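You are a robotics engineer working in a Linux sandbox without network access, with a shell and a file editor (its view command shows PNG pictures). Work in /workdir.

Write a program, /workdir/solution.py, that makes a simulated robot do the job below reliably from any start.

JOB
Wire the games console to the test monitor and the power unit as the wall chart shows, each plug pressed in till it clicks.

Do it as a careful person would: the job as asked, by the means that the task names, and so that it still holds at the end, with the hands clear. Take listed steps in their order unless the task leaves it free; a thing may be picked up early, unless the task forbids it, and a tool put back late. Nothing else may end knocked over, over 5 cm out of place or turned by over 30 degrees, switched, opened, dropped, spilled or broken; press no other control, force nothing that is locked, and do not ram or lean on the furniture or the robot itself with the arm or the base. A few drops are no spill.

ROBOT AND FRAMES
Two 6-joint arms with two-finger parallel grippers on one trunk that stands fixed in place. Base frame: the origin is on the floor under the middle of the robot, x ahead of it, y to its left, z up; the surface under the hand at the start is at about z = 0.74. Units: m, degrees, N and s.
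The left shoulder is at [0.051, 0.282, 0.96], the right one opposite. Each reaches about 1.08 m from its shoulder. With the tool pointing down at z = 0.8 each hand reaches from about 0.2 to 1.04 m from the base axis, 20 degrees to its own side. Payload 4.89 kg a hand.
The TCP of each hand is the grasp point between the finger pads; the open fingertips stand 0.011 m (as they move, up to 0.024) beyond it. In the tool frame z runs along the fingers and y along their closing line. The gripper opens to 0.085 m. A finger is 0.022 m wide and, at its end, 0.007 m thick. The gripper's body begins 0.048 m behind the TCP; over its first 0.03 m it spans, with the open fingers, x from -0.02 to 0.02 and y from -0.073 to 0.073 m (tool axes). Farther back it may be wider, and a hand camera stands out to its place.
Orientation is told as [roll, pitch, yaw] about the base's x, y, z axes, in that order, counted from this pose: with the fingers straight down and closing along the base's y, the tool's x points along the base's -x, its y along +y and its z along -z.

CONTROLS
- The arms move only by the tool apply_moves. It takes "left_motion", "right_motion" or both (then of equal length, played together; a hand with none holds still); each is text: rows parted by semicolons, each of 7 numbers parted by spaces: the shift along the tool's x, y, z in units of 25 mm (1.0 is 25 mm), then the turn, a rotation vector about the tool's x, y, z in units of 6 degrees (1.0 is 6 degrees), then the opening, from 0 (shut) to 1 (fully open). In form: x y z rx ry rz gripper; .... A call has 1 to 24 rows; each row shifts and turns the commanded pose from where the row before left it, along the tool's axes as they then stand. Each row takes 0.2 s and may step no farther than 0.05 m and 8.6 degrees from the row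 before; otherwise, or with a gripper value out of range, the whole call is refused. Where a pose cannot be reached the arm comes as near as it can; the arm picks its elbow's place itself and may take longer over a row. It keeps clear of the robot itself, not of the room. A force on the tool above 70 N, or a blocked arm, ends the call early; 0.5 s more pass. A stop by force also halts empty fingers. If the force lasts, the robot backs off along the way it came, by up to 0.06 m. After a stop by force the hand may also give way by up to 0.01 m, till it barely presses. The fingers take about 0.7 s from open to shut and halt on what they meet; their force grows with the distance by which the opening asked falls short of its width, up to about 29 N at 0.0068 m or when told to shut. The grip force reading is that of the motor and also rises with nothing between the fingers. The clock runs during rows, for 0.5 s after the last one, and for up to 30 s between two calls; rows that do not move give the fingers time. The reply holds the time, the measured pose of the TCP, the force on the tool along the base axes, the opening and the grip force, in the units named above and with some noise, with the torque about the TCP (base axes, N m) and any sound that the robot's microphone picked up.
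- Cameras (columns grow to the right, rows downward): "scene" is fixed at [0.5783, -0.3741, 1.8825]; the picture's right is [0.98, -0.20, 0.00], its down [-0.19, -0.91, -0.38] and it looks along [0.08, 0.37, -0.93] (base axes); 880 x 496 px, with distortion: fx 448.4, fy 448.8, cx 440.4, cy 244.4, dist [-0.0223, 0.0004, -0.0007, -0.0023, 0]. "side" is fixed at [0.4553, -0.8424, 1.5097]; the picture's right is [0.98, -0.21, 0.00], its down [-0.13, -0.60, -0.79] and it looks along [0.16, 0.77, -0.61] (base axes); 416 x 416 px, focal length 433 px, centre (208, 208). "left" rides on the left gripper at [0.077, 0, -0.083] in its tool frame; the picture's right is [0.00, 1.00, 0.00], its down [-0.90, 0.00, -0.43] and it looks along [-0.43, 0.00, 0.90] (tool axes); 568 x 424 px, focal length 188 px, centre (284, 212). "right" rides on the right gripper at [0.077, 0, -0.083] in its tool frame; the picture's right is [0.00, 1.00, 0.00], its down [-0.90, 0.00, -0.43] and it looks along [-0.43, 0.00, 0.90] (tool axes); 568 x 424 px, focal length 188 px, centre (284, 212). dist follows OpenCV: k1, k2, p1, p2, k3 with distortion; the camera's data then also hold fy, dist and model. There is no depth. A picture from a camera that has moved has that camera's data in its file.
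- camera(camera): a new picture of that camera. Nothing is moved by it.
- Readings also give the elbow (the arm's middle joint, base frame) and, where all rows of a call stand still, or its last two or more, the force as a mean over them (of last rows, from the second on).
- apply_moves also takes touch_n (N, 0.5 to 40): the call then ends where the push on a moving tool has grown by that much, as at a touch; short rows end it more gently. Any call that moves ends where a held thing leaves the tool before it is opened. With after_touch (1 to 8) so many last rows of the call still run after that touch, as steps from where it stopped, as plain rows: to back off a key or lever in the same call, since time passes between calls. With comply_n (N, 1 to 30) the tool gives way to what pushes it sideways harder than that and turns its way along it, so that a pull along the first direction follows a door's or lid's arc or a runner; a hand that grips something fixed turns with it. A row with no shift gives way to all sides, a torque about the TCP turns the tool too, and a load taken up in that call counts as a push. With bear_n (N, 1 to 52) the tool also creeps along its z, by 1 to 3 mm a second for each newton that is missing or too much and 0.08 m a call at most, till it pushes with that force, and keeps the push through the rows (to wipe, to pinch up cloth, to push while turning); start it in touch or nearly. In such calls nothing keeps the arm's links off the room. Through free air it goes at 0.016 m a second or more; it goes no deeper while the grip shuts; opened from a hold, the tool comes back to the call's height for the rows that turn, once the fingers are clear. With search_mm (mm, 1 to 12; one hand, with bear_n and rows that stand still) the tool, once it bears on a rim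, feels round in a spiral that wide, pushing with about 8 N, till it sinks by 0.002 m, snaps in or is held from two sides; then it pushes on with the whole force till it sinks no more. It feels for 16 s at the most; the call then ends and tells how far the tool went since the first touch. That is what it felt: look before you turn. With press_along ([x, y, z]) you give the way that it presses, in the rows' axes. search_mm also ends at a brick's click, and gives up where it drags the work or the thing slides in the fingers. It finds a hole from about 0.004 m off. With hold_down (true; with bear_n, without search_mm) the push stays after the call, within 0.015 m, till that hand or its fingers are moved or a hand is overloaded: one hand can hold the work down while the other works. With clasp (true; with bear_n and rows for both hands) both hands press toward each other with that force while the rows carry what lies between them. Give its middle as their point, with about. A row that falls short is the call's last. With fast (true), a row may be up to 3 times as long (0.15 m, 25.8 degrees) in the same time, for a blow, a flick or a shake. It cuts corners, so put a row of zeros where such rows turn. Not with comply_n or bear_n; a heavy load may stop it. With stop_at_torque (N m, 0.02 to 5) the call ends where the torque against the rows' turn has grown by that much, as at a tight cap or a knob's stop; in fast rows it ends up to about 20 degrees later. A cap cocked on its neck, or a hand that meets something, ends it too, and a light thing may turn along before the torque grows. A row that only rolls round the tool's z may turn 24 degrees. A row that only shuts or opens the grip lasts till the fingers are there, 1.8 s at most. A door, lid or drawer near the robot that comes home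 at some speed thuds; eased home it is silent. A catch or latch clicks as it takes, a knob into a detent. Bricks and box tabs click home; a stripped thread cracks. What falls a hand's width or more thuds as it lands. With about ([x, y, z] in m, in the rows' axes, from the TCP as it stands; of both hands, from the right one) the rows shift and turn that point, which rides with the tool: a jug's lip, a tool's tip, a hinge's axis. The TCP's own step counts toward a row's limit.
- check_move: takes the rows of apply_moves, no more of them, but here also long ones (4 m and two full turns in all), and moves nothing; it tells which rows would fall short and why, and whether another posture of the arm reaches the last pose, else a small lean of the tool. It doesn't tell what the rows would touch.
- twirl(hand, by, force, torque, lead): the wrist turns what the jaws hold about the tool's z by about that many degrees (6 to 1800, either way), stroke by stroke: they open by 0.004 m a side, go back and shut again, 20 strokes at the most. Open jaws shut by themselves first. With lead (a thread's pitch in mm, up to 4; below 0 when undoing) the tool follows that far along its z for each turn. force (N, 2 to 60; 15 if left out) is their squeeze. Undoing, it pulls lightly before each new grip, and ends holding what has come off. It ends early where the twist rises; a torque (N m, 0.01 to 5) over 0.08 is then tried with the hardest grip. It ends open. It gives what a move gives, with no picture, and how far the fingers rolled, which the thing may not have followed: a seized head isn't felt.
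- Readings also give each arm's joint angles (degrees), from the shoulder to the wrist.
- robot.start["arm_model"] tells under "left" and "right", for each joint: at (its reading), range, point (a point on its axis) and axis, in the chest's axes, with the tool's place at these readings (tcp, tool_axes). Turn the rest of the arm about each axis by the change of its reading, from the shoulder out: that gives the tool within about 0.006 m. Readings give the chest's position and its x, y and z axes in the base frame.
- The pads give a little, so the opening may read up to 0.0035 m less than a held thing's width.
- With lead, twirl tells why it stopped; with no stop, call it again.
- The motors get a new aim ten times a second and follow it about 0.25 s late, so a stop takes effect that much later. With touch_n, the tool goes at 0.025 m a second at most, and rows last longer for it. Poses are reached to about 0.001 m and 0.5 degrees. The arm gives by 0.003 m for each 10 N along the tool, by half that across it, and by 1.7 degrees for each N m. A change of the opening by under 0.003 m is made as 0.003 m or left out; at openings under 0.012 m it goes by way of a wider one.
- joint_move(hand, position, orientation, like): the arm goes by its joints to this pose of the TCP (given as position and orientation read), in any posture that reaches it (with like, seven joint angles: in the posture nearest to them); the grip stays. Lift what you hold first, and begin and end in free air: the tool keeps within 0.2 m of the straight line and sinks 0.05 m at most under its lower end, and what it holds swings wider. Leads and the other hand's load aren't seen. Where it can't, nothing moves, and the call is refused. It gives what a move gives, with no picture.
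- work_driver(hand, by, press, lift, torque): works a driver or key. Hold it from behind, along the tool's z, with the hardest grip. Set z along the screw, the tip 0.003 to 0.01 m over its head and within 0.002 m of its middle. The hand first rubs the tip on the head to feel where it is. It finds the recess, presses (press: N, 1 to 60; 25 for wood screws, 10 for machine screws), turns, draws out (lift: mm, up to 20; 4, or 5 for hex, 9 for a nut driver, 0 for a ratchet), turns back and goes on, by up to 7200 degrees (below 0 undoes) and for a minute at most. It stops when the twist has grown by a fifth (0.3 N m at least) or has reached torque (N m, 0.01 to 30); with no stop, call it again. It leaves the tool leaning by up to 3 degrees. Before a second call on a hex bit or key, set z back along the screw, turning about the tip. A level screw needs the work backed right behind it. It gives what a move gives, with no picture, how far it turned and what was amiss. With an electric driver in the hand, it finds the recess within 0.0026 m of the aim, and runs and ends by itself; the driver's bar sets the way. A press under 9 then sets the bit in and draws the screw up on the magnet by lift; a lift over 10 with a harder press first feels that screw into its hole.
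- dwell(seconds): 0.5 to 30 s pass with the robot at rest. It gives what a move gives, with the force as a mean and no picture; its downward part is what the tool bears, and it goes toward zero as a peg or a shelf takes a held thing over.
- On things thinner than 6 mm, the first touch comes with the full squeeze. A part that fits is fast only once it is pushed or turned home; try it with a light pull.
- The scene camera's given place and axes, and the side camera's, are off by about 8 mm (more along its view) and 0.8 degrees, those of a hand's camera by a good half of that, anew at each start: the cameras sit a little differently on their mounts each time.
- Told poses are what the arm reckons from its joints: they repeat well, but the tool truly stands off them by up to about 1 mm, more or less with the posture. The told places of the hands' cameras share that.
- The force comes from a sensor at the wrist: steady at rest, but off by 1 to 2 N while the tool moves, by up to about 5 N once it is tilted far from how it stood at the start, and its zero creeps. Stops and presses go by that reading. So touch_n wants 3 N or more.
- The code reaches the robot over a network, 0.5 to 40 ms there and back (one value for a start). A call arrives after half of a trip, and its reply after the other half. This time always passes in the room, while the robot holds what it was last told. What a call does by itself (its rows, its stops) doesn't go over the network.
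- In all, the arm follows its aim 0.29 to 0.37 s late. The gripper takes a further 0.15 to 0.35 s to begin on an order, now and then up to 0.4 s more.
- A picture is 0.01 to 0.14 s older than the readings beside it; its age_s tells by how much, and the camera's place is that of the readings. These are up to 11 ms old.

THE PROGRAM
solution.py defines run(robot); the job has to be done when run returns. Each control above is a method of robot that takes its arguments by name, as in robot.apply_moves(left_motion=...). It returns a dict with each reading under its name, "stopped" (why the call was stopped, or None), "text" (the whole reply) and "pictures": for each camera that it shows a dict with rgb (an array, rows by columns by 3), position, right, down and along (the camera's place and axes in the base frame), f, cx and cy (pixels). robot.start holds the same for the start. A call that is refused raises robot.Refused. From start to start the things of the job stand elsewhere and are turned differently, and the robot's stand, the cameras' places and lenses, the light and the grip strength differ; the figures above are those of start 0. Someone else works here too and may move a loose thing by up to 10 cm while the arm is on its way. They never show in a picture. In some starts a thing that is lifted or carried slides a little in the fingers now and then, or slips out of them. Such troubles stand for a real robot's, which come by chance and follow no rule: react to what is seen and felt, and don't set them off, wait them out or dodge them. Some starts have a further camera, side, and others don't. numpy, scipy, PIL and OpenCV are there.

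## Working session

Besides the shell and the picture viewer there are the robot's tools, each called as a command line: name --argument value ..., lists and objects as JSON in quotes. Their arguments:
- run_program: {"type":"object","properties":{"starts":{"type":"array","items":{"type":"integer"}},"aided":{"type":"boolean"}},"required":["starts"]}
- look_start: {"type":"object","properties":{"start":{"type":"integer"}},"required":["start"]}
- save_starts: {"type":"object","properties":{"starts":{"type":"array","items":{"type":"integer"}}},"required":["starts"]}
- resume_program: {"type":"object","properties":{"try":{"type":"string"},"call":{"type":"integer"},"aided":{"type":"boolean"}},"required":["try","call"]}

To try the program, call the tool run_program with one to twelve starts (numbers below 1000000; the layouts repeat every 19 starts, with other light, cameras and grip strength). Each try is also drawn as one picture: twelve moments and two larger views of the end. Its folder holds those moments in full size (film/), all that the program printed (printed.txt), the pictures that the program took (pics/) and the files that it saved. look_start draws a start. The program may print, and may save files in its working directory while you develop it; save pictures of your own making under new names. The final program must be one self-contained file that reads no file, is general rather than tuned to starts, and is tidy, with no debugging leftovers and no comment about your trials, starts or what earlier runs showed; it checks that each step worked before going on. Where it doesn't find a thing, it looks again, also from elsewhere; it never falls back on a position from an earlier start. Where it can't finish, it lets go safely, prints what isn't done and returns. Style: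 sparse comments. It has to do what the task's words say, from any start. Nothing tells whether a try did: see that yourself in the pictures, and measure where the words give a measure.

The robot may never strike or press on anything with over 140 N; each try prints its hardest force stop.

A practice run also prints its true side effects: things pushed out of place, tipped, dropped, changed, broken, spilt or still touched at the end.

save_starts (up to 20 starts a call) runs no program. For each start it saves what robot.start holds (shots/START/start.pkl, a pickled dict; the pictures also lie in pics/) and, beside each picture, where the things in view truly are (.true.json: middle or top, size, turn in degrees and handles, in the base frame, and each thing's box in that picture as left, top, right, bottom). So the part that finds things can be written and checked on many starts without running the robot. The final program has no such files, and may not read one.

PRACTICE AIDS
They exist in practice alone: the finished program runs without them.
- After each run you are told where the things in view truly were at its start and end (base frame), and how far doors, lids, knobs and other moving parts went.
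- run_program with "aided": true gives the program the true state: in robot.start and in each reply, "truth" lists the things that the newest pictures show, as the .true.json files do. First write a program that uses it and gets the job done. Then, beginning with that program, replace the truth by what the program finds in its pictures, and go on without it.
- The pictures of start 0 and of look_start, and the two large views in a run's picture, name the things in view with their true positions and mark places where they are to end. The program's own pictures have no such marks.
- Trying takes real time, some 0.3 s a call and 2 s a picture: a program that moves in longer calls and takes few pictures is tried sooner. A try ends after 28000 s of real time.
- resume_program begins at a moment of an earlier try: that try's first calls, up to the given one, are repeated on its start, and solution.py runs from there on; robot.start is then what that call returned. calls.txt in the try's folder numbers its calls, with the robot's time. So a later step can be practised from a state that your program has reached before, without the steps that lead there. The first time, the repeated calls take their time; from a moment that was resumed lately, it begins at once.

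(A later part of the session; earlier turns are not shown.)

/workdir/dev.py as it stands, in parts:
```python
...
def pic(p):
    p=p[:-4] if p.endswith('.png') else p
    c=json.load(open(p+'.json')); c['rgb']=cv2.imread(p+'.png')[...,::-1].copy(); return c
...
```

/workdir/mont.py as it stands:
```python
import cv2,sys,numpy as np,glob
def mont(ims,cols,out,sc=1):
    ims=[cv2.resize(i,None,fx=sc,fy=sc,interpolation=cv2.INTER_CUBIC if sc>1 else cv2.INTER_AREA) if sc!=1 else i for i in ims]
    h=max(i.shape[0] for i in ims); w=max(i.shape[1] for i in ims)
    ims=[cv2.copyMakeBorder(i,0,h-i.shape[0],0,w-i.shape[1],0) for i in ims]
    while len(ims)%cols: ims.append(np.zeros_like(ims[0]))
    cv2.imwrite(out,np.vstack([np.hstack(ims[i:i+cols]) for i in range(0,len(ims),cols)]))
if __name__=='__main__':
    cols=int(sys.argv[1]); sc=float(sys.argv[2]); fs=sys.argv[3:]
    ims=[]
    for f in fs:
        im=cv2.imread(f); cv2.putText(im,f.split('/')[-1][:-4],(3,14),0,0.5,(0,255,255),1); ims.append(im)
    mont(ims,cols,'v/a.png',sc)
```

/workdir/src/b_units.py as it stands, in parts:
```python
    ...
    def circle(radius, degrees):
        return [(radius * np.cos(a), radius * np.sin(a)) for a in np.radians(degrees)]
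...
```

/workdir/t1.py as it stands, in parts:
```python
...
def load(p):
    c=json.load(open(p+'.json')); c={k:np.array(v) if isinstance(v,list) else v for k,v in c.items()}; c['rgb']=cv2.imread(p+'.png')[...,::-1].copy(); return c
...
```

```bash
cd /workdir && sed -n 1,420p src/d_job.py
```

```text
TRAVEL_HEIGHT = 0.105
LEAD_LENGTH = 0.53
UNIT_HEIGHT = 0.066
# The ajar gripper's half width, and the height over its fingertips.
GRIPPER_SHAPE = ((0.018, 0), (0.025, 0.005), (0.025, 0.04), (0.044, 0.047), (0.049, 0.057), (0.053, 0.066), (0.058, 0.08))
PHONO = ("VIDEO", "L", "R")
OTHER_SUPPLY = {"9 V": "12 V", "12 V": "9 V"}


class Bench:
    def __init__(self, robot):
        self.arms = {name: Arm(robot, name) for name in HANDS}
        self.units, self.loose = {}, []
        self.middle = -0.07
        self.parked = set()

    def rise(self, arm, height=TRAVEL_HEIGHT):
        if arm.position[2] < TABLE + height - 0.002:
            arm.move([*arm.position[:2], TABLE + height])

    def park(self, arm):
        if arm.name not in self.parked:
            self.rise(arm, 0.15)
            arm.move([0.5, self.middle + SIDE[arm.name] * 0.55, TABLE + 0.26], [0, 0, 0])
            self.parked.add(arm.name)

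    def use(self, name):
        """That arm, with the other one out of its way."""
        self.park(self.arms[HANDS[name == "left"]])
        self.parked.discard(name)
        return self.arms[name]

    def seats(self, *outs):
        """Places so far out in front of the sockets that have their plugs."""
        return [unit.socket(label) - out * heading(unit.yaw) for unit in self.units.values() for label in unit.seated for out in outs]

    def find_units(self):
        best = {}
        for back, aside, pitch in ((0.42, 0.2, -42), (0.5, 0.3, -36), (0.36, 0.25, -48)):
            for arm in self.arms.values():
                arm.aim(np.array([back, self.middle + SIDE[arm.name] * aside, TABLE + 0.26]), [0, pitch, 0])
            for arm in self.arms.values():
                for name, fit in search_units(arm.look(), UNITS, TABLE + SOCKET_HEIGHT, (0.55, -0.75), (1.1, 0.55)).items():
                    best[name] = max(best.get(name, fit), fit, key=lambda f: f[0])
            note("units", best)
            if min(fit[0] for fit in best.values()) > 0.75:
                self.units = {name: Unit(name, *fit[1:]) for name, fit in best.items()}
                console, power = self.units["console"], self.units["power unit"]
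                self.middle = (console.front[1] + console.width / 2 + power.front[1] - power.width / 2) / 2
                return True
        return False

    def calibrate(self, arm, names):
        """Finds how the hand's camera sits, and measures the units with it."""
        target, pictures = np.mean([self.units[name].front for name in names], 0), []
        for views in (((0.28, 0.12, 0, 0), (0.21, 0.14, 45, 30), (0.11, 0.17, 0, 0), (0.21, 0.14, -45, -30)),
                      ((0.18, 0.16, -25, -15), (0.24, 0.18, 0, 0), (0.18, 0.16, 25, 15))):
            for view in views:
                arm.face(target, *view)
                pictures.append(arm.look().picture)
            mount, units, misfit = calibrate(self.units, pictures)
            note("calibrated", arm.name, mount, misfit, {n: (units[n].front, units[n].yaw) for n in names})
            if misfit < 0.3:
                arm.mount = mount
                self.units.update({name: units[name] for name in names})
                return True
        return False

    def locate(self, arm, unit):
        self.rise(arm)
        for back, up, yaw in ((0.14, 0.17, 0), (0.26, 0.2, 0), (0.18, 0.2, 25), (0.18, 0.2, -25)):
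            arm.face(unit.front, back, up, yaw=yaw)
            view = arm.look()
            if unit.refit(view) or unit.seek(view):
                note("located", unit.name, unit.front, unit.yaw)
                return True
        return False

    def shove(self, arm, unit, place):
        """Pushes on a unit's front with the shut fingers till it stands still."""
        forward = heading(unit.yaw)
        spot = unit.front + place * heading(unit.yaw - 90) - 0.03 * forward + 0.019 * UP
        arm.move(spot + 0.075 * UP, [0, -15, unit.yaw], opening=0)
        arm.rest()
        firm = False
        if arm.move(spot, step=0.005, touch_n=5):
            while not firm and (arm.position - spot) @ forward < 0.17:
                before = arm.position
                arm.press(forward, 28, 2.4)
                firm = arm.reading("ft_force") @ forward < -25 or (arm.position - before) @ forward < 0.001
            slid = (arm.position - spot) @ forward - 0.014
            unit.front = unit.front + slid * (1 - abs(place) / unit.width) * forward
            note("shoved", unit.name, place, slid)
            arm.ease(forward)
            arm.move(arm.position - 0.01 * forward)
        self.rise(arm)
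        arm.opening = AJAR
        return firm

    def back_up(self, unit):
        """Eases a unit square against the rail behind it, which then takes the push of the plugs."""
        def nearest_arm(place):
            return self.use("left" if unit.front[1] - place > 0 else "right")

        middle = next(place for place in np.arange(0, 0.04, 0.003)
                      if all(abs(place - unit.sockets[label][1]) > 0.02 for label in unit.seated))
        arm = nearest_arm(middle)
        if not (self.locate(arm, unit) and self.shove(arm, unit, middle) and self.locate(arm, unit)):
            return False
        if abs(unit.yaw) > 1.2:
            end = -np.sign(unit.yaw) * (unit.width / 2 - 0.013)
            arm = nearest_arm(end)
            if not (self.shove(arm, unit, end) and self.locate(arm, unit)):
                return False
        unit.backed = True
        return True

    def study(self, view, centre, half, colours, expected=None):
        """Brings the list of loose plugs up to date from one picture."""
        plan = Plan(view, centre[:2] - half, centre[:2] + half, self.units.values())
        seats = [view.on_level(view.project(seat), plan.low[2]) for seat in self.seats(BODY)]
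        found = [plug for colour in colours for plug in plan.plugs(colour, 0.68 if colour == "grey" else 0.58)
                 if all(np.linalg.norm(plug.middle - seat) > 0.015 for seat in seats)]
        gone = [old for old in self.loose if old.colour in colours and (
            old is expected or plan.around(plan.seen, old, (-30, 20), 7).mean() > 0.95
            or any(new.colour == old.colour and overlapping(new, old) for new in found))]
        self.loose = [old for old in self.loose if old not in gone] + found
        pairs, lost, new = match_up(*([p for p in plugs if p.colour == "grey"] for plugs in (gone, found)), 0.025)
        if len(lost) == len(new) == 1:
            pairs += match_up(lost, new, 0.15)[0]
        for old, plug in pairs:
            plug.lead = old.lead
        note("found", [(p.colour[0] + (p.lead or ""), p.middle[:2].round(3), round(p.yaw), round(p.score, 2)) for p in found])
        return plan, found

    def survey(self, arm, aside, colours=COLOURS, height=0.3, back=0.18):
        """Looks down on a strip of the bench, so far to the left of its middle."""
        side = SIDE[arm.name]
        centre = np.array([np.mean([unit.front[0] for unit in self.units.values()]) - back, self.middle + aside, TABLE + height])
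        self.rise(arm)
        arm.aim(centre + (0, -0.02 * side, 0), [0, 0, 90 * side])
        return self.study(arm.look(), centre, np.array([0.25, 0.2]), colours)

    def wanted(self, colour=None, label=None):
        """How many sockets of a colour, or with a label, are still free."""
        return sum(unit.sockets[free][0] == colour or free == label for unit in self.units.values() for free in unit.free())

    def choose(self, colour, label, side, any_end=False):
        """The loose plug for a socket: of those that may go there, the farthest to one side."""
        count = self.wanted(colour)
        plugs = sorted((p for p in self.loose if p.colour == colour), key=lambda p: (p.lead is None, -p.score))[:count]
        if colour == "grey":
            other = OTHER_SUPPLY[label]
            if sum(p.lead == other for p in plugs) == self.wanted(label=other):
                for plug in plugs:
                    plug.lead = plug.lead or label
            own = [p for p in plugs if p.lead == label]
            if own or self.wanted(label=label) < 2 or side < 0:
                plugs, count = own, self.wanted(label=label)
            else:
                plugs = [p for p in plugs if p.lead is None]
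        plug = max(plugs, key=lambda p: side * p.middle[1], default=None)
        return plug if plug and (any_end or len(plugs) == count or side * (plug.middle[1] - self.middle) > 0) else None

    def search(self, colour, label, side):
        """Looks the bench over till there is a plug for a socket."""
        views = [(side * aside, 0.3, 0.18) for aside in (0.26, 0.06, -0.12, -0.29)]
        views += [(side * aside, 0.24, back) for aside in (0.33, 0.18, 0.03, -0.12, -0.3) for back in (0.1, 0.27)]
        for aside, height, back in views:
            if self.choose(colour, label, side):
                break
            self.survey(self.use("left" if aside > 0 else "right"), aside, [colour], height, back)
        return self.choose(colour, label, side, any_end=True)

    def look_at(self, arm, plug, aside=0.0):
        over = plug.middle + 0.02 * heading(plug.yaw) + aside * heading(plug.yaw + 90) + 0.1 * UP
        self.rise(arm)
        arm.move(over, [0, 0, arm.nearest_yaw(over, plug.yaw)], opening=AJAR)
        return arm.look()

    def inspect(self, arm, plug):
        """The plug as seen from close above, with the plan of that picture; or None."""
        for _ in range(3):
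            plan, found = self.study(self.look_at(arm, plug), plug.middle, 0.17, COLOURS, plug)
            found = [p for p in found if p.colour == plug.colour]
            if not found:
                break
            plug, expected = min(found, key=plug.apart), plug
            if plug.apart(expected) < 0.02 and abs(wrap(plug.yaw - expected.yaw)) < 25:
                return plug, plan
        return None, None

    def overhung(self, arm, plug, plan):
        """Whether another lead lies or hangs over the plug; seen from its side, a hanging one covers it."""
        right, left = plan.neighbours(plug)
        note("neighbours", round(right), round(left), "covered", plan.covered(plug))
        if plan.covered(plug):
            return True
        for amount, aside in ((right, -0.045), (left, 0.045)):
            if amount > 25:
                view = self.look_at(arm, plug, aside)
                if Plan(view, plug.middle - 0.07, plug.middle + 0.07, self.units.values()).covered(plug):
                    return True
        return False

    def lean(self, place, yaw, most):
        """The least roll with which the gripper clears the units and seated plugs there, or None."""
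        shape = np.array([(x, side * y, -z) for x in (-0.016, 0, 0.016) for side in (-1, 1) for y, z in GRIPPER_SHAPE])
        for roll in sorted(range(-most, most + 1, 4), key=abs):
            points = np.append(place[:2], TABLE) + shape @ axes([roll, 0, yaw]).T
            points = points[points[:, 2] < TABLE + UNIT_HEIGHT + 0.003]
            low = points[points[:, 2] < TABLE + SOCKET_HEIGHT + 0.012]
            if (all(unit.distance(points).min() > 0.003 for unit in self.units.values())
                    and all(np.linalg.norm((low - seat)[:, :2], axis=1).min() > 0.012 for seat in self.seats(0.005, 0.02, 0.035))):
                return roll
        return None

    def pinch(self, arm, place, yaw, roll, opening, lift):
        """Comes down till the fingertips touch and shuts; gives the width, 0 if the way down was blocked."""
        angles = [roll, 0, arm.nearest_yaw(place, yaw)]
        up = -axes(angles)[:, 2]
        corner = (opening / 2 + 0.007) * np.sin(np.radians(abs(roll)))
        floor = np.append(place[:2], arm.table + PLUG_RADIUS) + (TIP + (corner - PLUG_RADIUS) / up[2]) * up
        arm.move(floor + 0.08 * up, angles, opening=opening)
        arm.rest()
        if arm.move(floor + 0.008 * up, angles, step=0.005, touch_n=5):
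            arm.move(floor - 0.008 * up, step=0.002, touch_n=4)
        touch = (arm.position - floor) @ up
        if touch > 0.0055:
            note("blocked at", touch)
            return 0.0
        if abs(touch) < 0.0015 and not roll:
            arm.table += touch
        arm.move(floor + (touch + (lift if touch < 0.0015 else 0.0003)) * up, angles)
        width = arm.grip(0)
        note("pinched", "roll", roll, "touch %.4f width %.4f" % (touch, width), "table %.4f" % arm.table)
        return width

    def let_go(self, arm, opening=AJAR):
        arm.grip(opening)
        arm.move(arm.position - 0.02 * axes(arm.angles)[:, 2], step=0.008)
        self.rise(arm)
        arm.opening = AJAR

    def carry(self, arm, position, angles=None):
        """Moves the held lead; false if it caught on something or was lost."""
        arrived = arm.move(position, angles, step=0.02, touch_n=6)
        if not arrived:
            note("carry ended", (arm.reply["stopped"] or "")[20:90], arm.position - position, arm.reading("ft_force"), arm.reading("width"))
        return arrived and arm.reading("width") > 0.002

    def take(self, arm, plug, roll, crowded):
        """Picks a plug up; gives how far its axis lies beyond the TCP, or None."""
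        width = self.pinch(arm, plug.middle - GRIP_BACK * heading(plug.yaw), plug.yaw, roll,
                           0.017 if crowded or roll else AJAR, 0.0003 if roll else 0.0015)
        higher = arm.table + TIP + 0.0043 - arm.position[2]
        if width > 0.0129 and higher > 0.001:
            # A cord beside the plug is in the jaws too: pinch above it.
            arm.grip(0.019)
            arm.move(arm.position + higher * UP)
            width = arm.grip(0)
            note("pinched higher", width)
        if not 0.0105 < width < 0.0129:
            self.let_go(arm)
            return None
        self.loose.remove(plug)
        drop = (arm.position[2] - arm.table - PLUG_RADIUS) / np.cos(np.radians(roll))
        self.carry(arm, arm.position - 0.02 * heading(plug.yaw) + 0.004 * UP)
        return drop

    def pull_out(self, arm, plug, plan):
        """Draws a plug that cannot be pinched into the open by its cord."""
        spots = [(plan.clutter(spot) + 2 * i, spot, self.lean(spot.middle, spot.yaw, 8)) for i, spot in enumerate(plan.cord(plug))]
        spots = [s for s in spots[2:] if s[2] is not None and arm.reaches(s[1].middle + TIP * UP)]
        if not spots:
            note("no place on the cord")
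            return False
        cost, spot, roll = min(spots, key=lambda s: s[0])
        note("pulling out", plug.colour, "at", spot.middle, spot.yaw, "cost", cost, "of", len(spots))
        held = 0.0015 < self.pinch(arm, spot.middle, spot.yaw, roll, 0.016, 0.0003) < 0.006
        if held:
            away = max(0, 0.1 - min(unit.distance(spot.middle) for unit in self.units.values()))
            shift = -(min(spot.apart(plug), 0.1) + 0.015) * heading(spot.yaw) - (away, 0, 0)
            self.carry(arm, arm.position + 0.008 * UP)
            self.carry(arm, arm.position + shift)
            plug.middle, plug.yaw = spot.middle + shift + spot.apart(plug) * heading(spot.yaw), spot.yaw
        self.let_go(arm)
        return held

    def lay_down(self, arm, plug, taker):
        """Lays the held plug on a free place that the taker reaches."""
        front = min(unit.front[0] for unit in self.units.values())
        over = np.array([front - 0.1, np.clip(arm.position[1], self.middle - 0.3, self.middle + 0.3), TABLE + TRAVEL_HEIGHT])
        while not taker.reaches(over) and abs(over[1] - taker.shoulder[1]) > 0.1:
            over[1] += 0.02 * SIDE[taker.name]
        self.carry(arm, [*arm.position[:2], TABLE + TRAVEL_HEIGHT])
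        self.carry(arm, over, [0, 0, np.clip(arm.angles[2], -90, 90)])
        plan = Plan(arm.look(), arm.position - 0.25, arm.position + 0.25, self.units.values())
        grid = np.mgrid[-0.2:0.05:0.01, -0.16:0.16:0.01].reshape(2, -1).T + arm.position[:2]
        places = np.array([(x, y, TABLE + PLUG_RADIUS) for x, y in grid])
        worth = np.minimum(plan.room(places), 0.035) - 0.08 * np.linalg.norm((places - arm.position)[:, :2], axis=1)
        worth -= [place[0] > front - 0.1 or not (arm.reaches(place) and taker.reaches(place + 0.1 * UP, spare=0.03)) for place in places]
        place = places[np.argmax(worth)]
        note("laying down", plug.colour, place, worth.max())
        self.carry(arm, [*place[:2], arm.position[2]])
        arm.move([*arm.position[:2], TABLE + TIP - 0.002], step=0.004, touch_n=4)
        arm.move(arm.position + 0.001 * UP)
        plug.middle, plug.yaw = np.append(arm.position[:2], place[2]), wrap(arm.angles[2])
        self.loose.append(plug)
        self.let_go(arm, 0.05)

    def stance(self, unit, label, side):
        """The hand for a socket, and the roll that it needs to get there."""
        home = unit.socket(label) + 0.02 * UP
        for hand in sorted(HANDS, key=lambda h: -side * SIDE[h]):
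            for roll in range(0, 25, 4):
                angles = [-SIDE[hand] * roll, 0, unit.yaw]
                if self.arms[hand].reaches(home, angles):
                    return hand, angles[0]
        return "left" if home[1] > 0 else "right", -np.sign(home[1]) * 24

    def sight(self, arm, unit, label):
        """Measures a socket again with the plug in the hand; gives that view if the unit is still at the rail."""
        before, inward = unit.socket(label), np.sign(self.middle - unit.socket(label)[1])
        spots = [before - 0.05 * heading(unit.yaw) + (0, inward * aside, 0.057) for aside in (0.075, -0.075, 0.1, -0.1)]
        for spot in filter(arm.reaches, spots):
            if not self.carry(arm, spot, [0, 0, unit.yaw]):
                return None
            view = arm.look()
            if unit.refit(view, label):
                note("socket", unit.name, label, unit.socket(label), (unit.socket(label) - before) * 1000, round(unit.yaw, 1))
                unit.backed = unit.socket(label)[0] > before[0] - 0.005
                return view if unit.backed else None
        unit.backed = False
        return None

    def rock(self, arm, forward, force, tip, axis):
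        """Rocks a plug about its tip while pushing, as a tilted one jams in the socket's mouth."""
        for turn in (3, 3, -6, -3, -3, 6):
            if not arm.clicked:
                arm.press(forward, force, 1.0, turn * np.array(axis), tip)

    def push_home(self, arm, forward, tip):
        """Works a plug that touches the socket in, with no more force than it takes to click."""
        touch, angles = arm.position, arm.angles

        def sunk():
            return (arm.position - touch) @ forward

        arm.press(forward, 22, 1.6)
        note("pressed", "travel", ((arm.position - touch) * 1000).round(1), arm.clicked, arm.reading("ft_force"))
        if not arm.clicked and sunk() < 0.003:
            arm.ease(forward)
            arm.move(touch - 0.001 * forward, angles)
            arm.press(forward, 22, 0.8, about=tip, search_mm=5)
            note("searched", "travel", ((arm.position - touch) * 1000).round(1), arm.clicked, (arm.reply["stopped"] or "")[30:90])
            if sunk() < 0.0015:
                return
        for force, axis in ((22, (0, 1, 0)), (30, (0, 0, 1)), (36, None), (45, (0, 1, 0))):
            if not arm.clicked:
                arm.press(forward, force, 1.2)
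                note("harder", force, "travel", ((arm.position - touch) * 1000).round(1), arm.clicked, arm.reading("ft_force"))
                if axis and not arm.clicked:
                    self.rock(arm, forward, min(force, 26), tip, axis)
                    note("rocked", "travel", ((arm.position - touch) * 1000).round(1), arm.clicked, arm.reading("orientation"))

    def withdraw(self, arm, forward, tip):
        """Rocks an unlatched plug out of a socket without dragging the unit along."""
        start, angles = arm.position + axes(arm.angles) @ tip, arm.angles
        for pitch in (0, 4, -4, 8, -8, 0):
            turned = angles + (0, pitch, 0)
            arm.move(arm.position + (axes(arm.angles) - axes(turned)) @ tip, turned)
            if arm.move(start - 0.03 * forward - axes(turned) @ tip, step=0.002, touch_n=6):
                return True
        return False

    def seat(self, arm, unit, label, roll, drop):
        """Presses the held plug into a socket; true once it has clicked."""
        colour = unit.sockets[label][0]
        if not (self.carry(arm, [*arm.position[:2], TABLE + TRAVEL_HEIGHT - 0.01])
                and self.carry(arm, unit.socket(label) - 0.13 * heading(unit.yaw) + 0.057 * UP, [0, 0, unit.yaw])):
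            return False
        views = [arm.look(), self.sight(arm, unit, label)]
        if views[1] is None:
            return False
        tip, pitch = held_pose(views, colour, drop)
        note("held", "drop %.4f" % drop, tip * 1000, pitch)
        if not 0.022 < -tip[0] < 0.035:
            return False
        forward = heading(unit.yaw)
        angles = Rotation.from_euler("ZXY", [unit.yaw, roll, -pitch], degrees=True).as_euler("xyz", degrees=True)
        mouth = np.append(unit.socket(label)[:2], arm.table + SOCKET_HEIGHT + 0.0003) - axes(angles) @ tip
        if not (self.carry(arm, mouth - 0.012 * forward + 0.03 * UP, angles) and self.carry(arm, mouth - 0.008 * forward)):
            return False
        arm.rest()
        arm.clicked = False
        arm.move(mouth - 0.006 * forward, angles)
        if arm.reading("width") > 0.009 and not arm.move(mouth + 0.012 * forward, step=0.001, touch_n=4):
            note("touch", ((arm.position - mouth) * 1000).round(1))
            self.push_home(arm, forward, tip)
        arm.ease(forward)
        if arm.clicked:
            self.let_go(arm)
            unit.seated.add(label)
            return True
        unit.backed = False
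        note("withdrawn", self.withdraw(arm, forward, tip))
        return False

    def tug(self, arm, plug, label):
        """Draws the held grey plug to the left till its other end is seen to follow, and names the leads."""
        watcher = self.arms["right"]
        self.parked.discard("right")
        self.carry(arm, arm.position + 0.015 * UP)
        aside = min(arm.position[1] - self.middle - 0.44, -0.05)
        before, start = self.survey(watcher, aside, ["grey"])[1], arm.position
        pull = 0.07
        while plug.lead is None and arm.position[1] < self.middle + 0.47 and self.carry(arm, arm.position + (0, pull, 0)):
```

```bash
cd /workdir && sed -n '421,$p' src/d_job.py; cat src/dev_tail.py; cat build.sh
```

```text
            after = self.survey(watcher, aside, ["grey"])[1]
            _, left, come = match_up(before, after, 0.008)
            shifts = sorted(((b.apart(a), b) for a, b in match_up(left, come, arm.position[1] - start[1] + 0.02)[0]
                             if 0.3 < np.linalg.norm((b.middle - arm.position)[:2]) < LEAD_LENGTH + 0.02), key=lambda s: -s[0])
            note("tug", [(round(s, 3), b.middle) for s, b in shifts], len(left), len(come))
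            if shifts and shifts[0][0] > max([0.02] + [2 * shift for shift, _ in shifts[1:]]):
                for other in self.loose:
                    if other.colour == "grey":
                        other.lead = OTHER_SUPPLY[label]
                plug.lead = shifts[0][1].lead = label
            elif len(left) != len(come):
                before, start = after, arm.position
            pull = 0.04
        self.park(watcher)
        return plug.lead == label

    def connect(self, name, label, side, patient=False):
        """Gets a plug into a socket; when patient, it leaves one that lies under another lead for later."""
        unit = self.units[name]
        colour = unit.sockets[label][0]
        awkward = False
        for _ in range(8):
            if label in unit.seated or not (unit.backed or self.back_up(unit)):
                break
            hand, roll = self.stance(unit, label, side)
            plug = self.search(colour, label, side)
            if plug is None:
                break
            picker = "left" if colour == "grey" and plug.lead is None else hand
            over = plug.middle + 0.02 * heading(plug.yaw) + 0.1 * UP
            arm = self.use(picker if self.arms[picker].reaches(over) else HANDS[picker == "left"])
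            note("== ", name, label, hand, roll, "by", arm.name)
            plug, plan = self.inspect(arm, plug)
            if plug is None or self.choose(colour, label, side, any_end=True) is not plug:
                continue
            lean = self.lean(plug.middle - GRIP_BACK * heading(plug.yaw), plug.yaw, 16)
            if awkward or lean is None or self.overhung(arm, plug, plan):
                if patient:
                    break
                awkward = False
                if self.pull_out(arm, plug, plan) or lean is None:
                    continue
            drop = self.take(arm, plug, lean, max(plan.neighbours(plug)) > 25)
            if drop is None:
                awkward = True
                continue
            known = colour != "grey" or plug.lead == label or arm.name == "left" and self.tug(arm, plug, label)
            if not (known and arm.name == hand and drop < TIP - 0.001 and self.seat(arm, unit, label, roll, drop)):
                if arm.reading("width") < 0.0015:
                    note("LOST")
                    self.let_go(arm)
                else:
                    self.lay_down(arm, plug, self.arms[hand if known else "left"])
        return label in unit.seated

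    def shaded(self, unit, label, side):
        """How much the cord from a socket would hang over other loose plugs."""
        path = [unit.socket(label) - out * heading(unit.yaw) - side * aside * heading(unit.yaw + 90)
                for out, aside in ((0.02, 0), (0.05, 0), (0.08, 0.01), (0.11, 0.03), (0.13, 0.06), (0.15, 0.1))]
        gaps = [min(np.linalg.norm((p.middle - point)[:2]) for point in path) for p in self.loose if p.colour != unit.sockets[label][0]]
        return sum(np.exp(-(gap / 0.035) ** 2) for gap in gaps)

    def wire_phono(self, name, side):
        unit = self.units[name]
        waiting = [label for label in PHONO if label not in unit.seated]
        for patient in (True, False):
            todo, waiting = waiting, []
            while todo:
                label = min(todo, key=lambda l: self.shaded(unit, l, side) + side * unit.socket(l)[1])
                todo.remove(label)
                if not self.connect(name, label, side, patient and bool(todo or waiting)):
                    waiting.append(label)

    def wire_supply(self):
        for name, label in (("console", "9 V"), ("monitor", "12 V")):
            if self.connect(name, label, 1):
                self.connect("power unit", label, -1)

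    def missing(self):
        return [f"{name} {label}" for name, unit in self.units.items() for label in unit.free()]


def run(robot):
    bench = Bench(robot)
    bench.find_units()
    bench.calibrate(bench.use("left"), ("console", "monitor"))
    bench.calibrate(bench.use("right"), ("monitor", "power unit"))
    for name in ("power unit", "monitor", "console"):
        bench.back_up(bench.units[name])
    for hand in ("left", "right"):
        arm = bench.use(hand)
        for aside in (0.14, 0.29):
            bench.survey(arm, SIDE[hand] * aside)
    bench.wire_phono("monitor", -1)
    bench.wire_supply()
    bench.wire_phono("console", 1)
    for arm in bench.arms.values():
        bench.park(arm)
    print("missing", bench.missing())


np.set_printoptions(precision=4, suppress=True, linewidth=200)
_state = {"n": 0, "clock": 0.0, "robot": None}


def note(*args):
    with open("log.txt", "a") as f:
        print("[%d %.0fs]" % (_state["n"], _state["clock"]), *args, file=f)


class _Spy:
    def __init__(self, robot):
        self._r, self.start, self.Refused = robot, robot.start, robot.Refused
        _state["robot"] = self
        self.truth = []

    def __getattr__(self, name):
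        def call(**kw):
            if _state["clock"] > 1400:
                raise SystemExit("dev time cap")
            reply = getattr(self._r, name)(**kw)
            _state["n"] += 1
            _state["clock"] = reply.get("clock", _state["clock"])
            if reply.get("truth"):
                self.truth = reply["truth"]
                if name == "camera":
                    import json
                    json.dump(reply["truth"], open("truth_%03d.json" % _state["n"], "w"))
            text = reply.get("text", "")
            if "heard" in text:
                note("  heard:", text.partition("heard")[2].split("\n")[0][:60])
            if reply.get("stopped") and "touch_n" not in kw:
                note("  stopped:", reply["stopped"])
            return reply
        return call


_run = run


def run(robot):
    try:
        _run(_Spy(robot))
    except SystemExit as e:
        print(e)
#!/bin/bash
cd /workdir
cat src/[a-z]_*.py src/dev_tail.py > solution.py && python3 -c "import ast;ast.parse(open('solution.py').read())"
```

```bash
cd /workdir; ls runs | tail -20; cat sh.py; cat dev.py; cat lg.py; cat summ.py
```

```text
012_start12
012_start14
012_start18
012_start5
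012_start6
012_start7
013_start5
014_start5
015_start1
015_start5
016_start1
017_start1
018_start1
019_start1
020_start0
020_start1
020_start17
020_start2
020_start4
020_start8
from dev import *
ims=[]
for a in sys.argv[2:]:
    if ':' in a:
        st,a=a.split(':'); run='runs/%s_start%s'%(sys.argv[1],st)
    im=cv2.imread(shot(run,int(a)))[:340].copy(); cv2.putText(im,st+':'+a,(3,14),0,0.5,(0,0,255),1); ims.append(im)
mont(ims,min(3,len(ims)),'v/a.png')
import json,cv2,glob,numpy as np,os,sys,time
from mont import mont
for f in sorted(glob.glob('/workdir/src/[a-z]_*.py')): exec(compile(open(f).read(),f,'exec'))
def note(*a): pass
def pic(p):
    p=p[:-4] if p.endswith('.png') else p
    c=json.load(open(p+'.json')); c['rgb']=cv2.imread(p+'.png')[...,::-1].copy(); return c
def view(p,m=None): return View(pic(p),np.zeros(6) if m is None else np.array(m))
def shot(run,n):
    calls=[int(l.split()[0]) for l in open(run+'/calls.txt') if l.split()[-1]=='camera']
    files=sorted((f for f in glob.glob(run+'/pics/*.png') if not os.path.basename(f).startswith('000')),key=lambda f:int(os.path.basename(f).split('_')[0]))
    return files[max(i for i,c in enumerate(calls) if c<=n)]
def mounts(run):
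    import re
    return {h:np.array(m.split(),float) for h,m in re.findall(r'calibrated (\w+) \[([^\]]*)\]',open(run+'/log.txt').read())}
def rview(run,n):
    f=shot(run,n); return view(f,mounts(run)['left' if 'left' in f else 'right'])
import sys,re
t=open(sys.argv[1]+'/log.txt').read()
t=re.sub(r'np\.float64\(([^)]*)\)',r'\1',t).replace('array','').replace("'",'')
t=re.sub(r'(\d\.\d{4})\d+',r'\1',t); t=re.sub(r' +',' ',t)
pat=sys.argv[2] if len(sys.argv)>2 else ''
for l in t.split('\n'):
    if re.search(pat,l): print(l[:int(sys.argv[3]) if len(sys.argv)>3 else 170])
import sys,glob,re
for run in sorted(glob.glob('runs/'+sys.argv[1]+'*'),key=lambda r:int(r.split('start')[1])):
    t=open(run+'/log.txt').read()
    c=lambda p:len(re.findall(p,t))
    print(run[5:],open(run+'/calls.txt').read().split('\n')[-2].split()[1],'snap',c('snap'),'tries',c('== '),*['%s=%d'%(k.split()[0],c(k)) for k in ('searched','harder','rocked','withdrawn','laying','pulling','blocked','LOST','thud','seek','carry ended','stopped: .*limit','higher') if c(k)],open(run+'/printed.txt').read().strip()[-90:])
```

View /workdir/runs/020_start4/film.png

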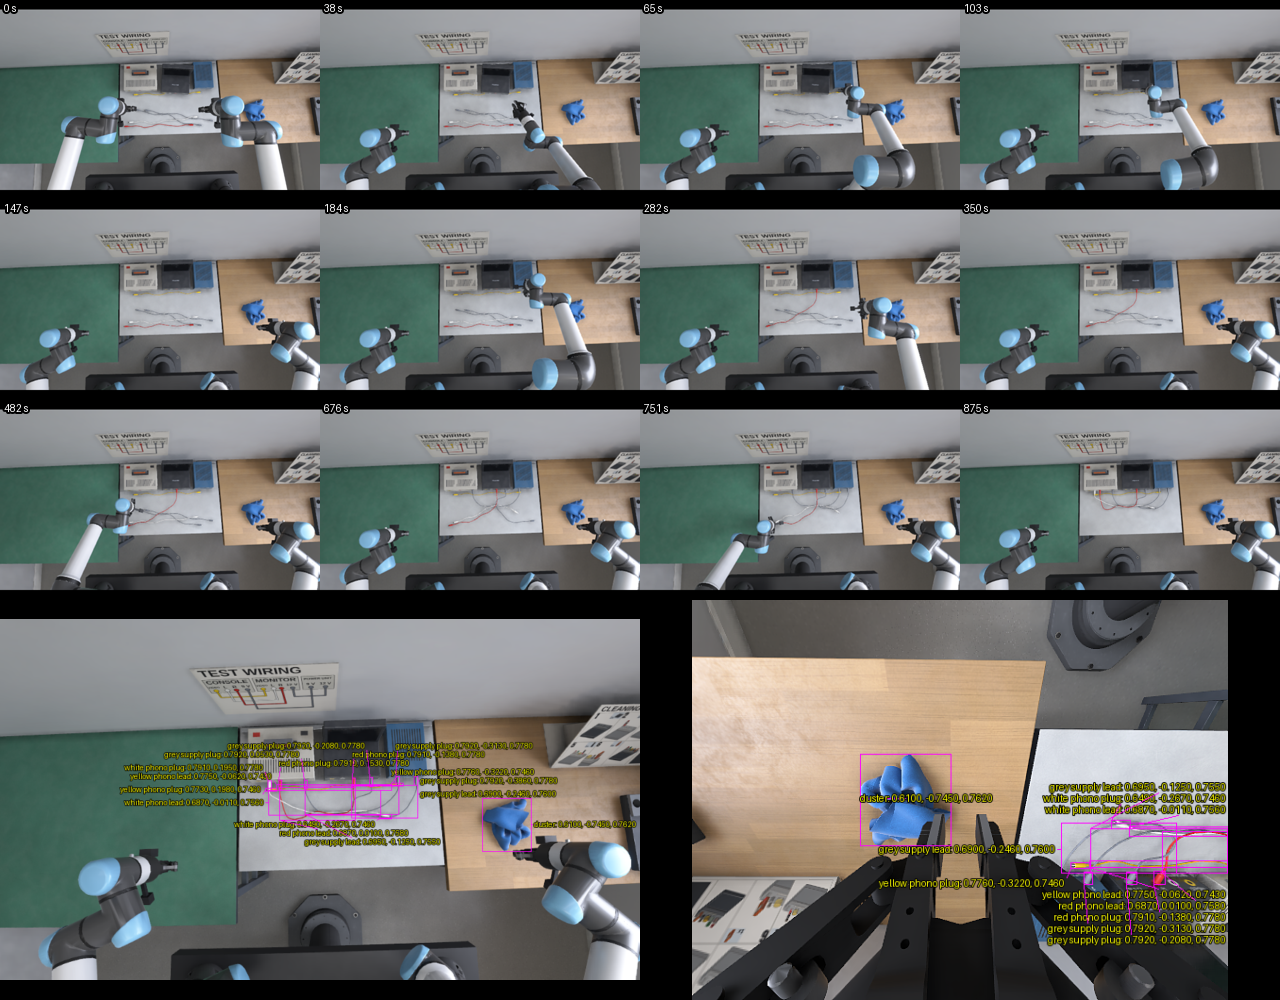

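```bash
cd /workdir && ls shots; ls shots/0 shots/0/pics; python3 - <<'E'
import json,glob
t=json.load(open(glob.glob('shots/0/pics/*scene*.true.json')[0]))
print(json.dumps(t)[:2500])
E
```

```text
0
1
10
11
12
13
14
15
16
17
18
2
3
4
5
6
7
8
9
shots/0:
pics
start.pkl

shots/0/pics:
000_left.json
000_left.png
000_left.true.json
000_right.json
000_right.png
000_right.true.json
000_scene.json
000_scene.png
000_scene.true.json
000_side.json
000_side.png
000_side.true.json
{"time_s": 0.0, "things": [{"name": "yellow phono lead", "centre": [0.664, 0.064, 0.743], "corners": [[0.643, 0.298, 0.746], [0.686, -0.172, 0.746], [0.686, -0.172, 0.746], [0.643, 0.298, 0.746]], "top_z": 0.746, "box": [419, 179, 468, 332]}, {"name": "yellow phono plug", "centre": [0.64, 0.323, 0.746], "size": [0.012, 0.012, 0.035], "yaw": -175.0, "tilt": 90, "foot_top_z": [0.74, 0.752], "box": [414, 166, 420, 179]}, {"name": "yellow phono plug", "centre": [0.688, -0.196, 0.746], "size": [0.012, 0.012, 0.035], "yaw": -175.0, "tilt": 90, "foot_top_z": [0.74, 0.752], "box": [466, 332, 474, 349]}, {"name": "white phono lead", "centre": [0.6, -0.061, 0.743], "corners": [[0.555, -0.291, 0.746], [0.555, -0.291, 0.746], [0.627, 0.173, 0.746], [0.627, 0.173, 0.746]], "top_z": 0.746, "box": [420, 218, 435, 390]}, {"name": "white phono plug", "centre": [0.629, 0.197, 0.746], "size": [0.012, 0.012, 0.035], "yaw": 176.0, "tilt": 90, "foot_top_z": [0.74, 0.752], "box": [419, 204, 423, 218]}, {"name": "white phono plug", "centre": [0.55, -0.315, 0.746], "size": [0.012, 0.012, 0.035], "yaw": 168.0, "tilt": 90, "foot_top_z": [0.74, 0.752], "box": [423, 390, 428, 409]}, {"name": "red phono lead", "centre": [0.517, -0.018, 0.743], "corners": [[0.481, -0.251, 0.746], [0.481, -0.251, 0.746], [0.559, 0.213, 0.746], [0.559,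 0.213, 0.746]], "top_z": 0.746, "box": [389, 210, 396, 379]}, {"name": "red phono plug", "centre": [0.565, 0.237, 0.746], "size": [0.012, 0.012, 0.035], "yaw": 166.0, "tilt": 90, "foot_top_z": [0.74, 0.752], "box": [394, 196, 398, 210]}, {"name": "red phono plug", "centre": [0.477, -0.276, 0.746], "size": [0.012, 0.012, 0.035], "yaw": 170.0, "tilt": 90, "foot_top_z": [0.74, 0.752], "box": [390, 379, 395, 398]}, {"name": "grey supply lead", "centre": [0.659, -0.13, 0.743], "corners": [[0.642, 0.106, 0.746], [0.677, -0.365, 0.746], [0.677, -0.365, 0.746], [0.642, 0.106, 0.746]], "top_z": 0.746, "box": [430, 239, 481, 412]}, {"name": "grey supply plug", "centre": [0.639, 0.131, 0.746], "size": [0.012, 0.012, 0.036], "yaw": -174.0, "tilt": 90, "foot_top_z": [0.74, 0.752], "box": [425, 224, 432, 239]}, {"name": "grey supply plug", "centre": [0.678, -0.391, 0.746], "size": [0.012, 0.012, 0.036], "yaw": -176.0, "tilt": 90, "foot_top_z": [0.74, 0.752], "box": [479, 412, 487, 432]}, {"name": "grey supply lead", "centre": [0.595, -0.138, 0.743], "corners": [[0.569, 0.095, 0.746], [0.635, -0.371, 0.746], [0.635, -0.371, 0.746], [0.569, 0.095, 0.746]], "top_z": 0.746, 
```

```bash
cd /workdir && cat > lay.py <<'E'
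import json,glob,numpy as np,cv2
from mont import mont
ims=[]
C={'yellow':(0,200,230),'white':(255,255,255),'red':(0,0,220),'grey':(60,60,60)}
for s in range(19):
    th={}
    for f in glob.glob('shots/%d/pics/*.true.json'%s):
        for t in json.load(open(f))['things']:
            th[(t['name'],tuple(t.get('centre',t.get('top',[0]))))]=t
    im=np.full((250,400,3),150,np.uint8)
    P=lambda p:(int(200-(p[1]+0.07)*450),int((0.98-p[0])*450))
    for (n,c),t in th.items():
        if 'lead' in n:
            pts=t['corners']
            a,b=max(((p,q) for p in pts for q in pts),key=lambda x:np.linalg.norm(np.subtract(*x)))
            cv2.line(im,P(a),P(b),C[n.split()[0]],1)
        elif 'plug' in n: cv2.circle(im,P(c),3,C[n.split()[0]],-1)
        elif 'size' in t and t['size'][0]>0.1:
            y=np.radians(t.get('yaw',0)); R=np.array([[np.cos(y),-np.sin(y)],[np.sin(y),np.cos(y)]])
            pts=np.array([P(np.array(c[:2])+R@(np.array(k)*np.array(t['size'][:2])/2)) for k in((1,1),(1,-1),(-1,-1),(-1,1))])
            cv2.polylines(im,[pts],True,(200,80,0),1)
    cv2.putText(im,str(s),(3,240),0,0.6,(0,0,0),2)
    ims.append(im)
    if s in(0,4,8): print([(n,c,t.get('size'),t.get('yaw')) for (n,c),t in th.items() if 'plug' not in n and 'lead' not in n])
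mont(ims,4,'v/a.png')
E
python3 lay.py
```

```text
[('games console', (0.872, 0.216, 0.802), [0.26, 0.21, 0.124], -84.0)]
[('games console', (0.904, 0.145, 0.802), [0.26, 0.21, 0.124], -90.0)]
[]
```

View /workdir/v/a.png

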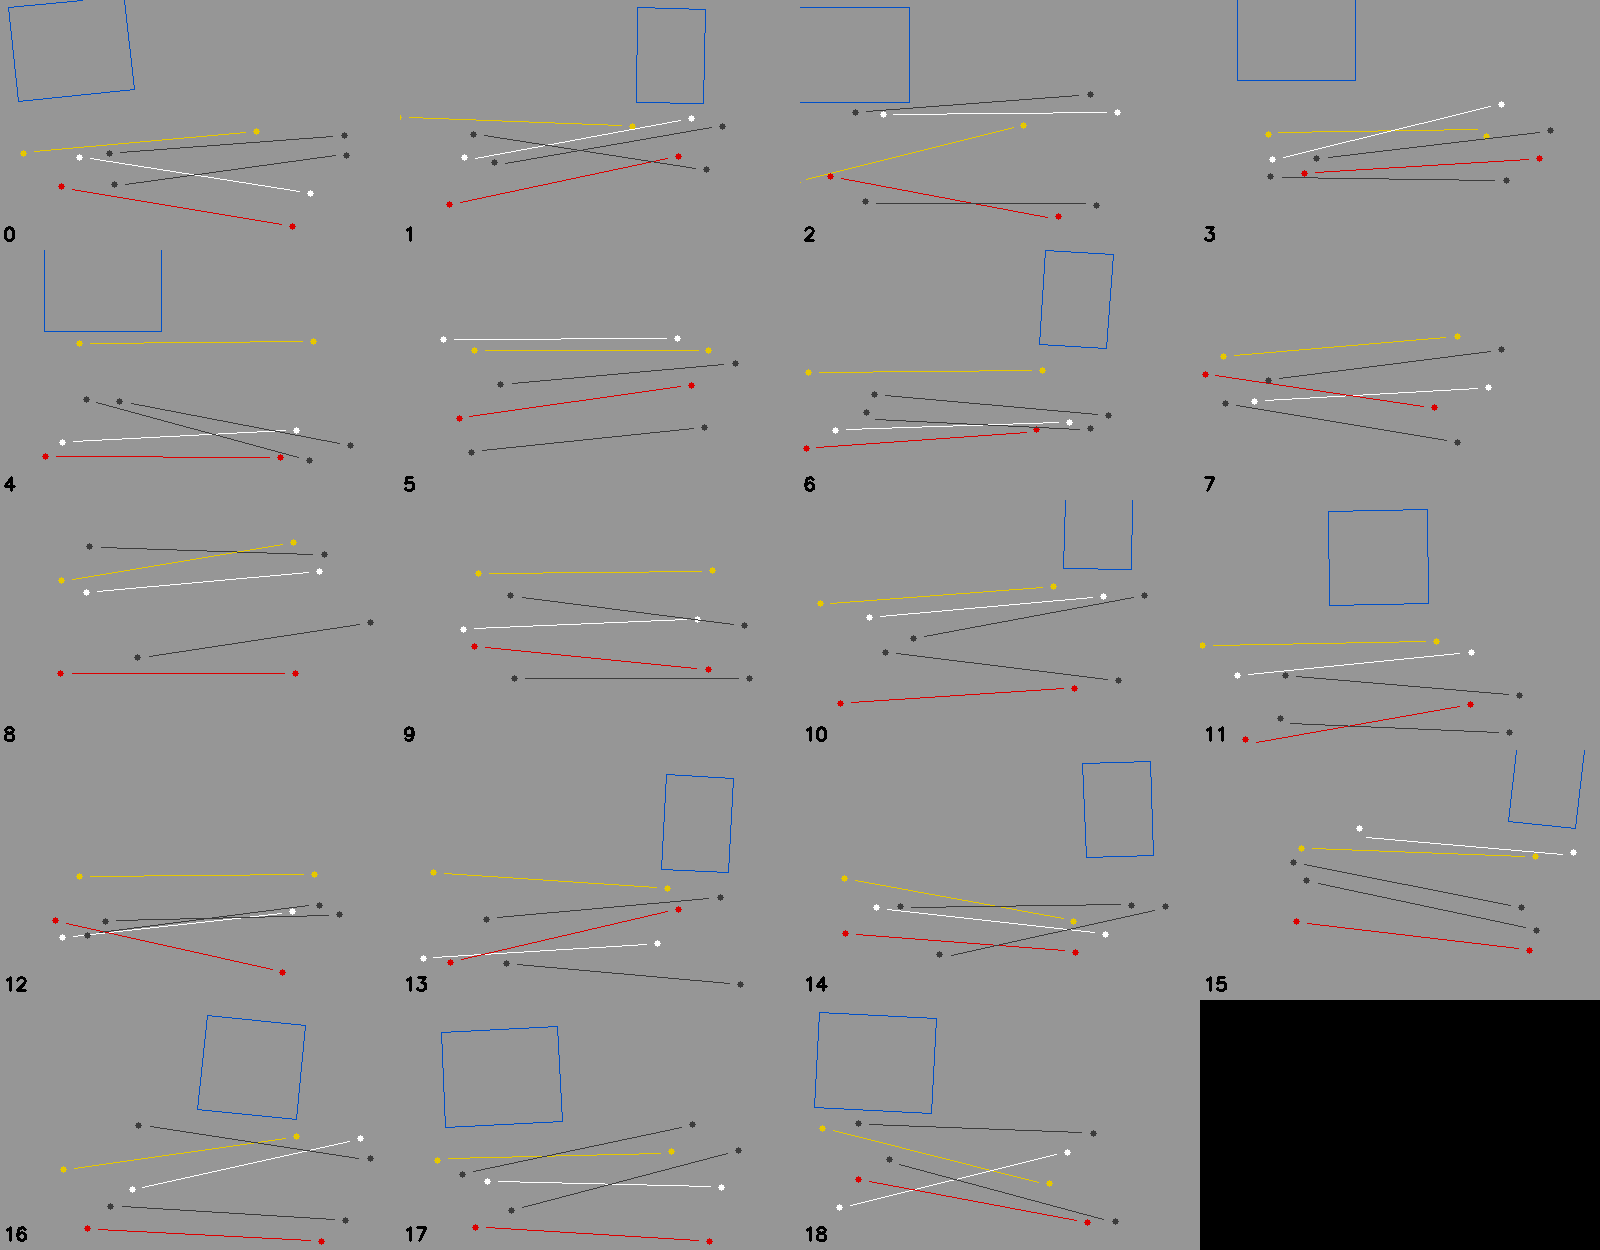

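```bash
cd /workdir && python3 - <<'E'
from dev import *
ims=[]
for s in range(19):
    c=pic('shots/%d/pics/000_scene.png'%s)
    A=np.array([c['right'],c['down'],c['along']]).T
    xs=np.arange(1.05,0.3,-0.004); ys=np.arange(0.7,-0.9,-0.004)
    P=np.stack([*np.meshgrid(xs,ys,indexing='ij'),np.full((len(xs),len(ys)),0.74)],-1)
    L=(P-c['position'])@A
    u=(c['cx']+c['f']*L[...,0]/L[...,2]).astype(np.float32); v=(c['cy']+c['f']*L[...,1]/L[...,2]).astype(np.float32)
    im=cv2.remap(c['rgb'][...,::-1].copy(),u,v,cv2.INTER_LINEAR); cv2.putText(im,str(s),(3,14),0,0.5,(0,0,255),1); ims.append(im)
mont(ims,4,'v/a.png')
E
```

```text
(no output)
```

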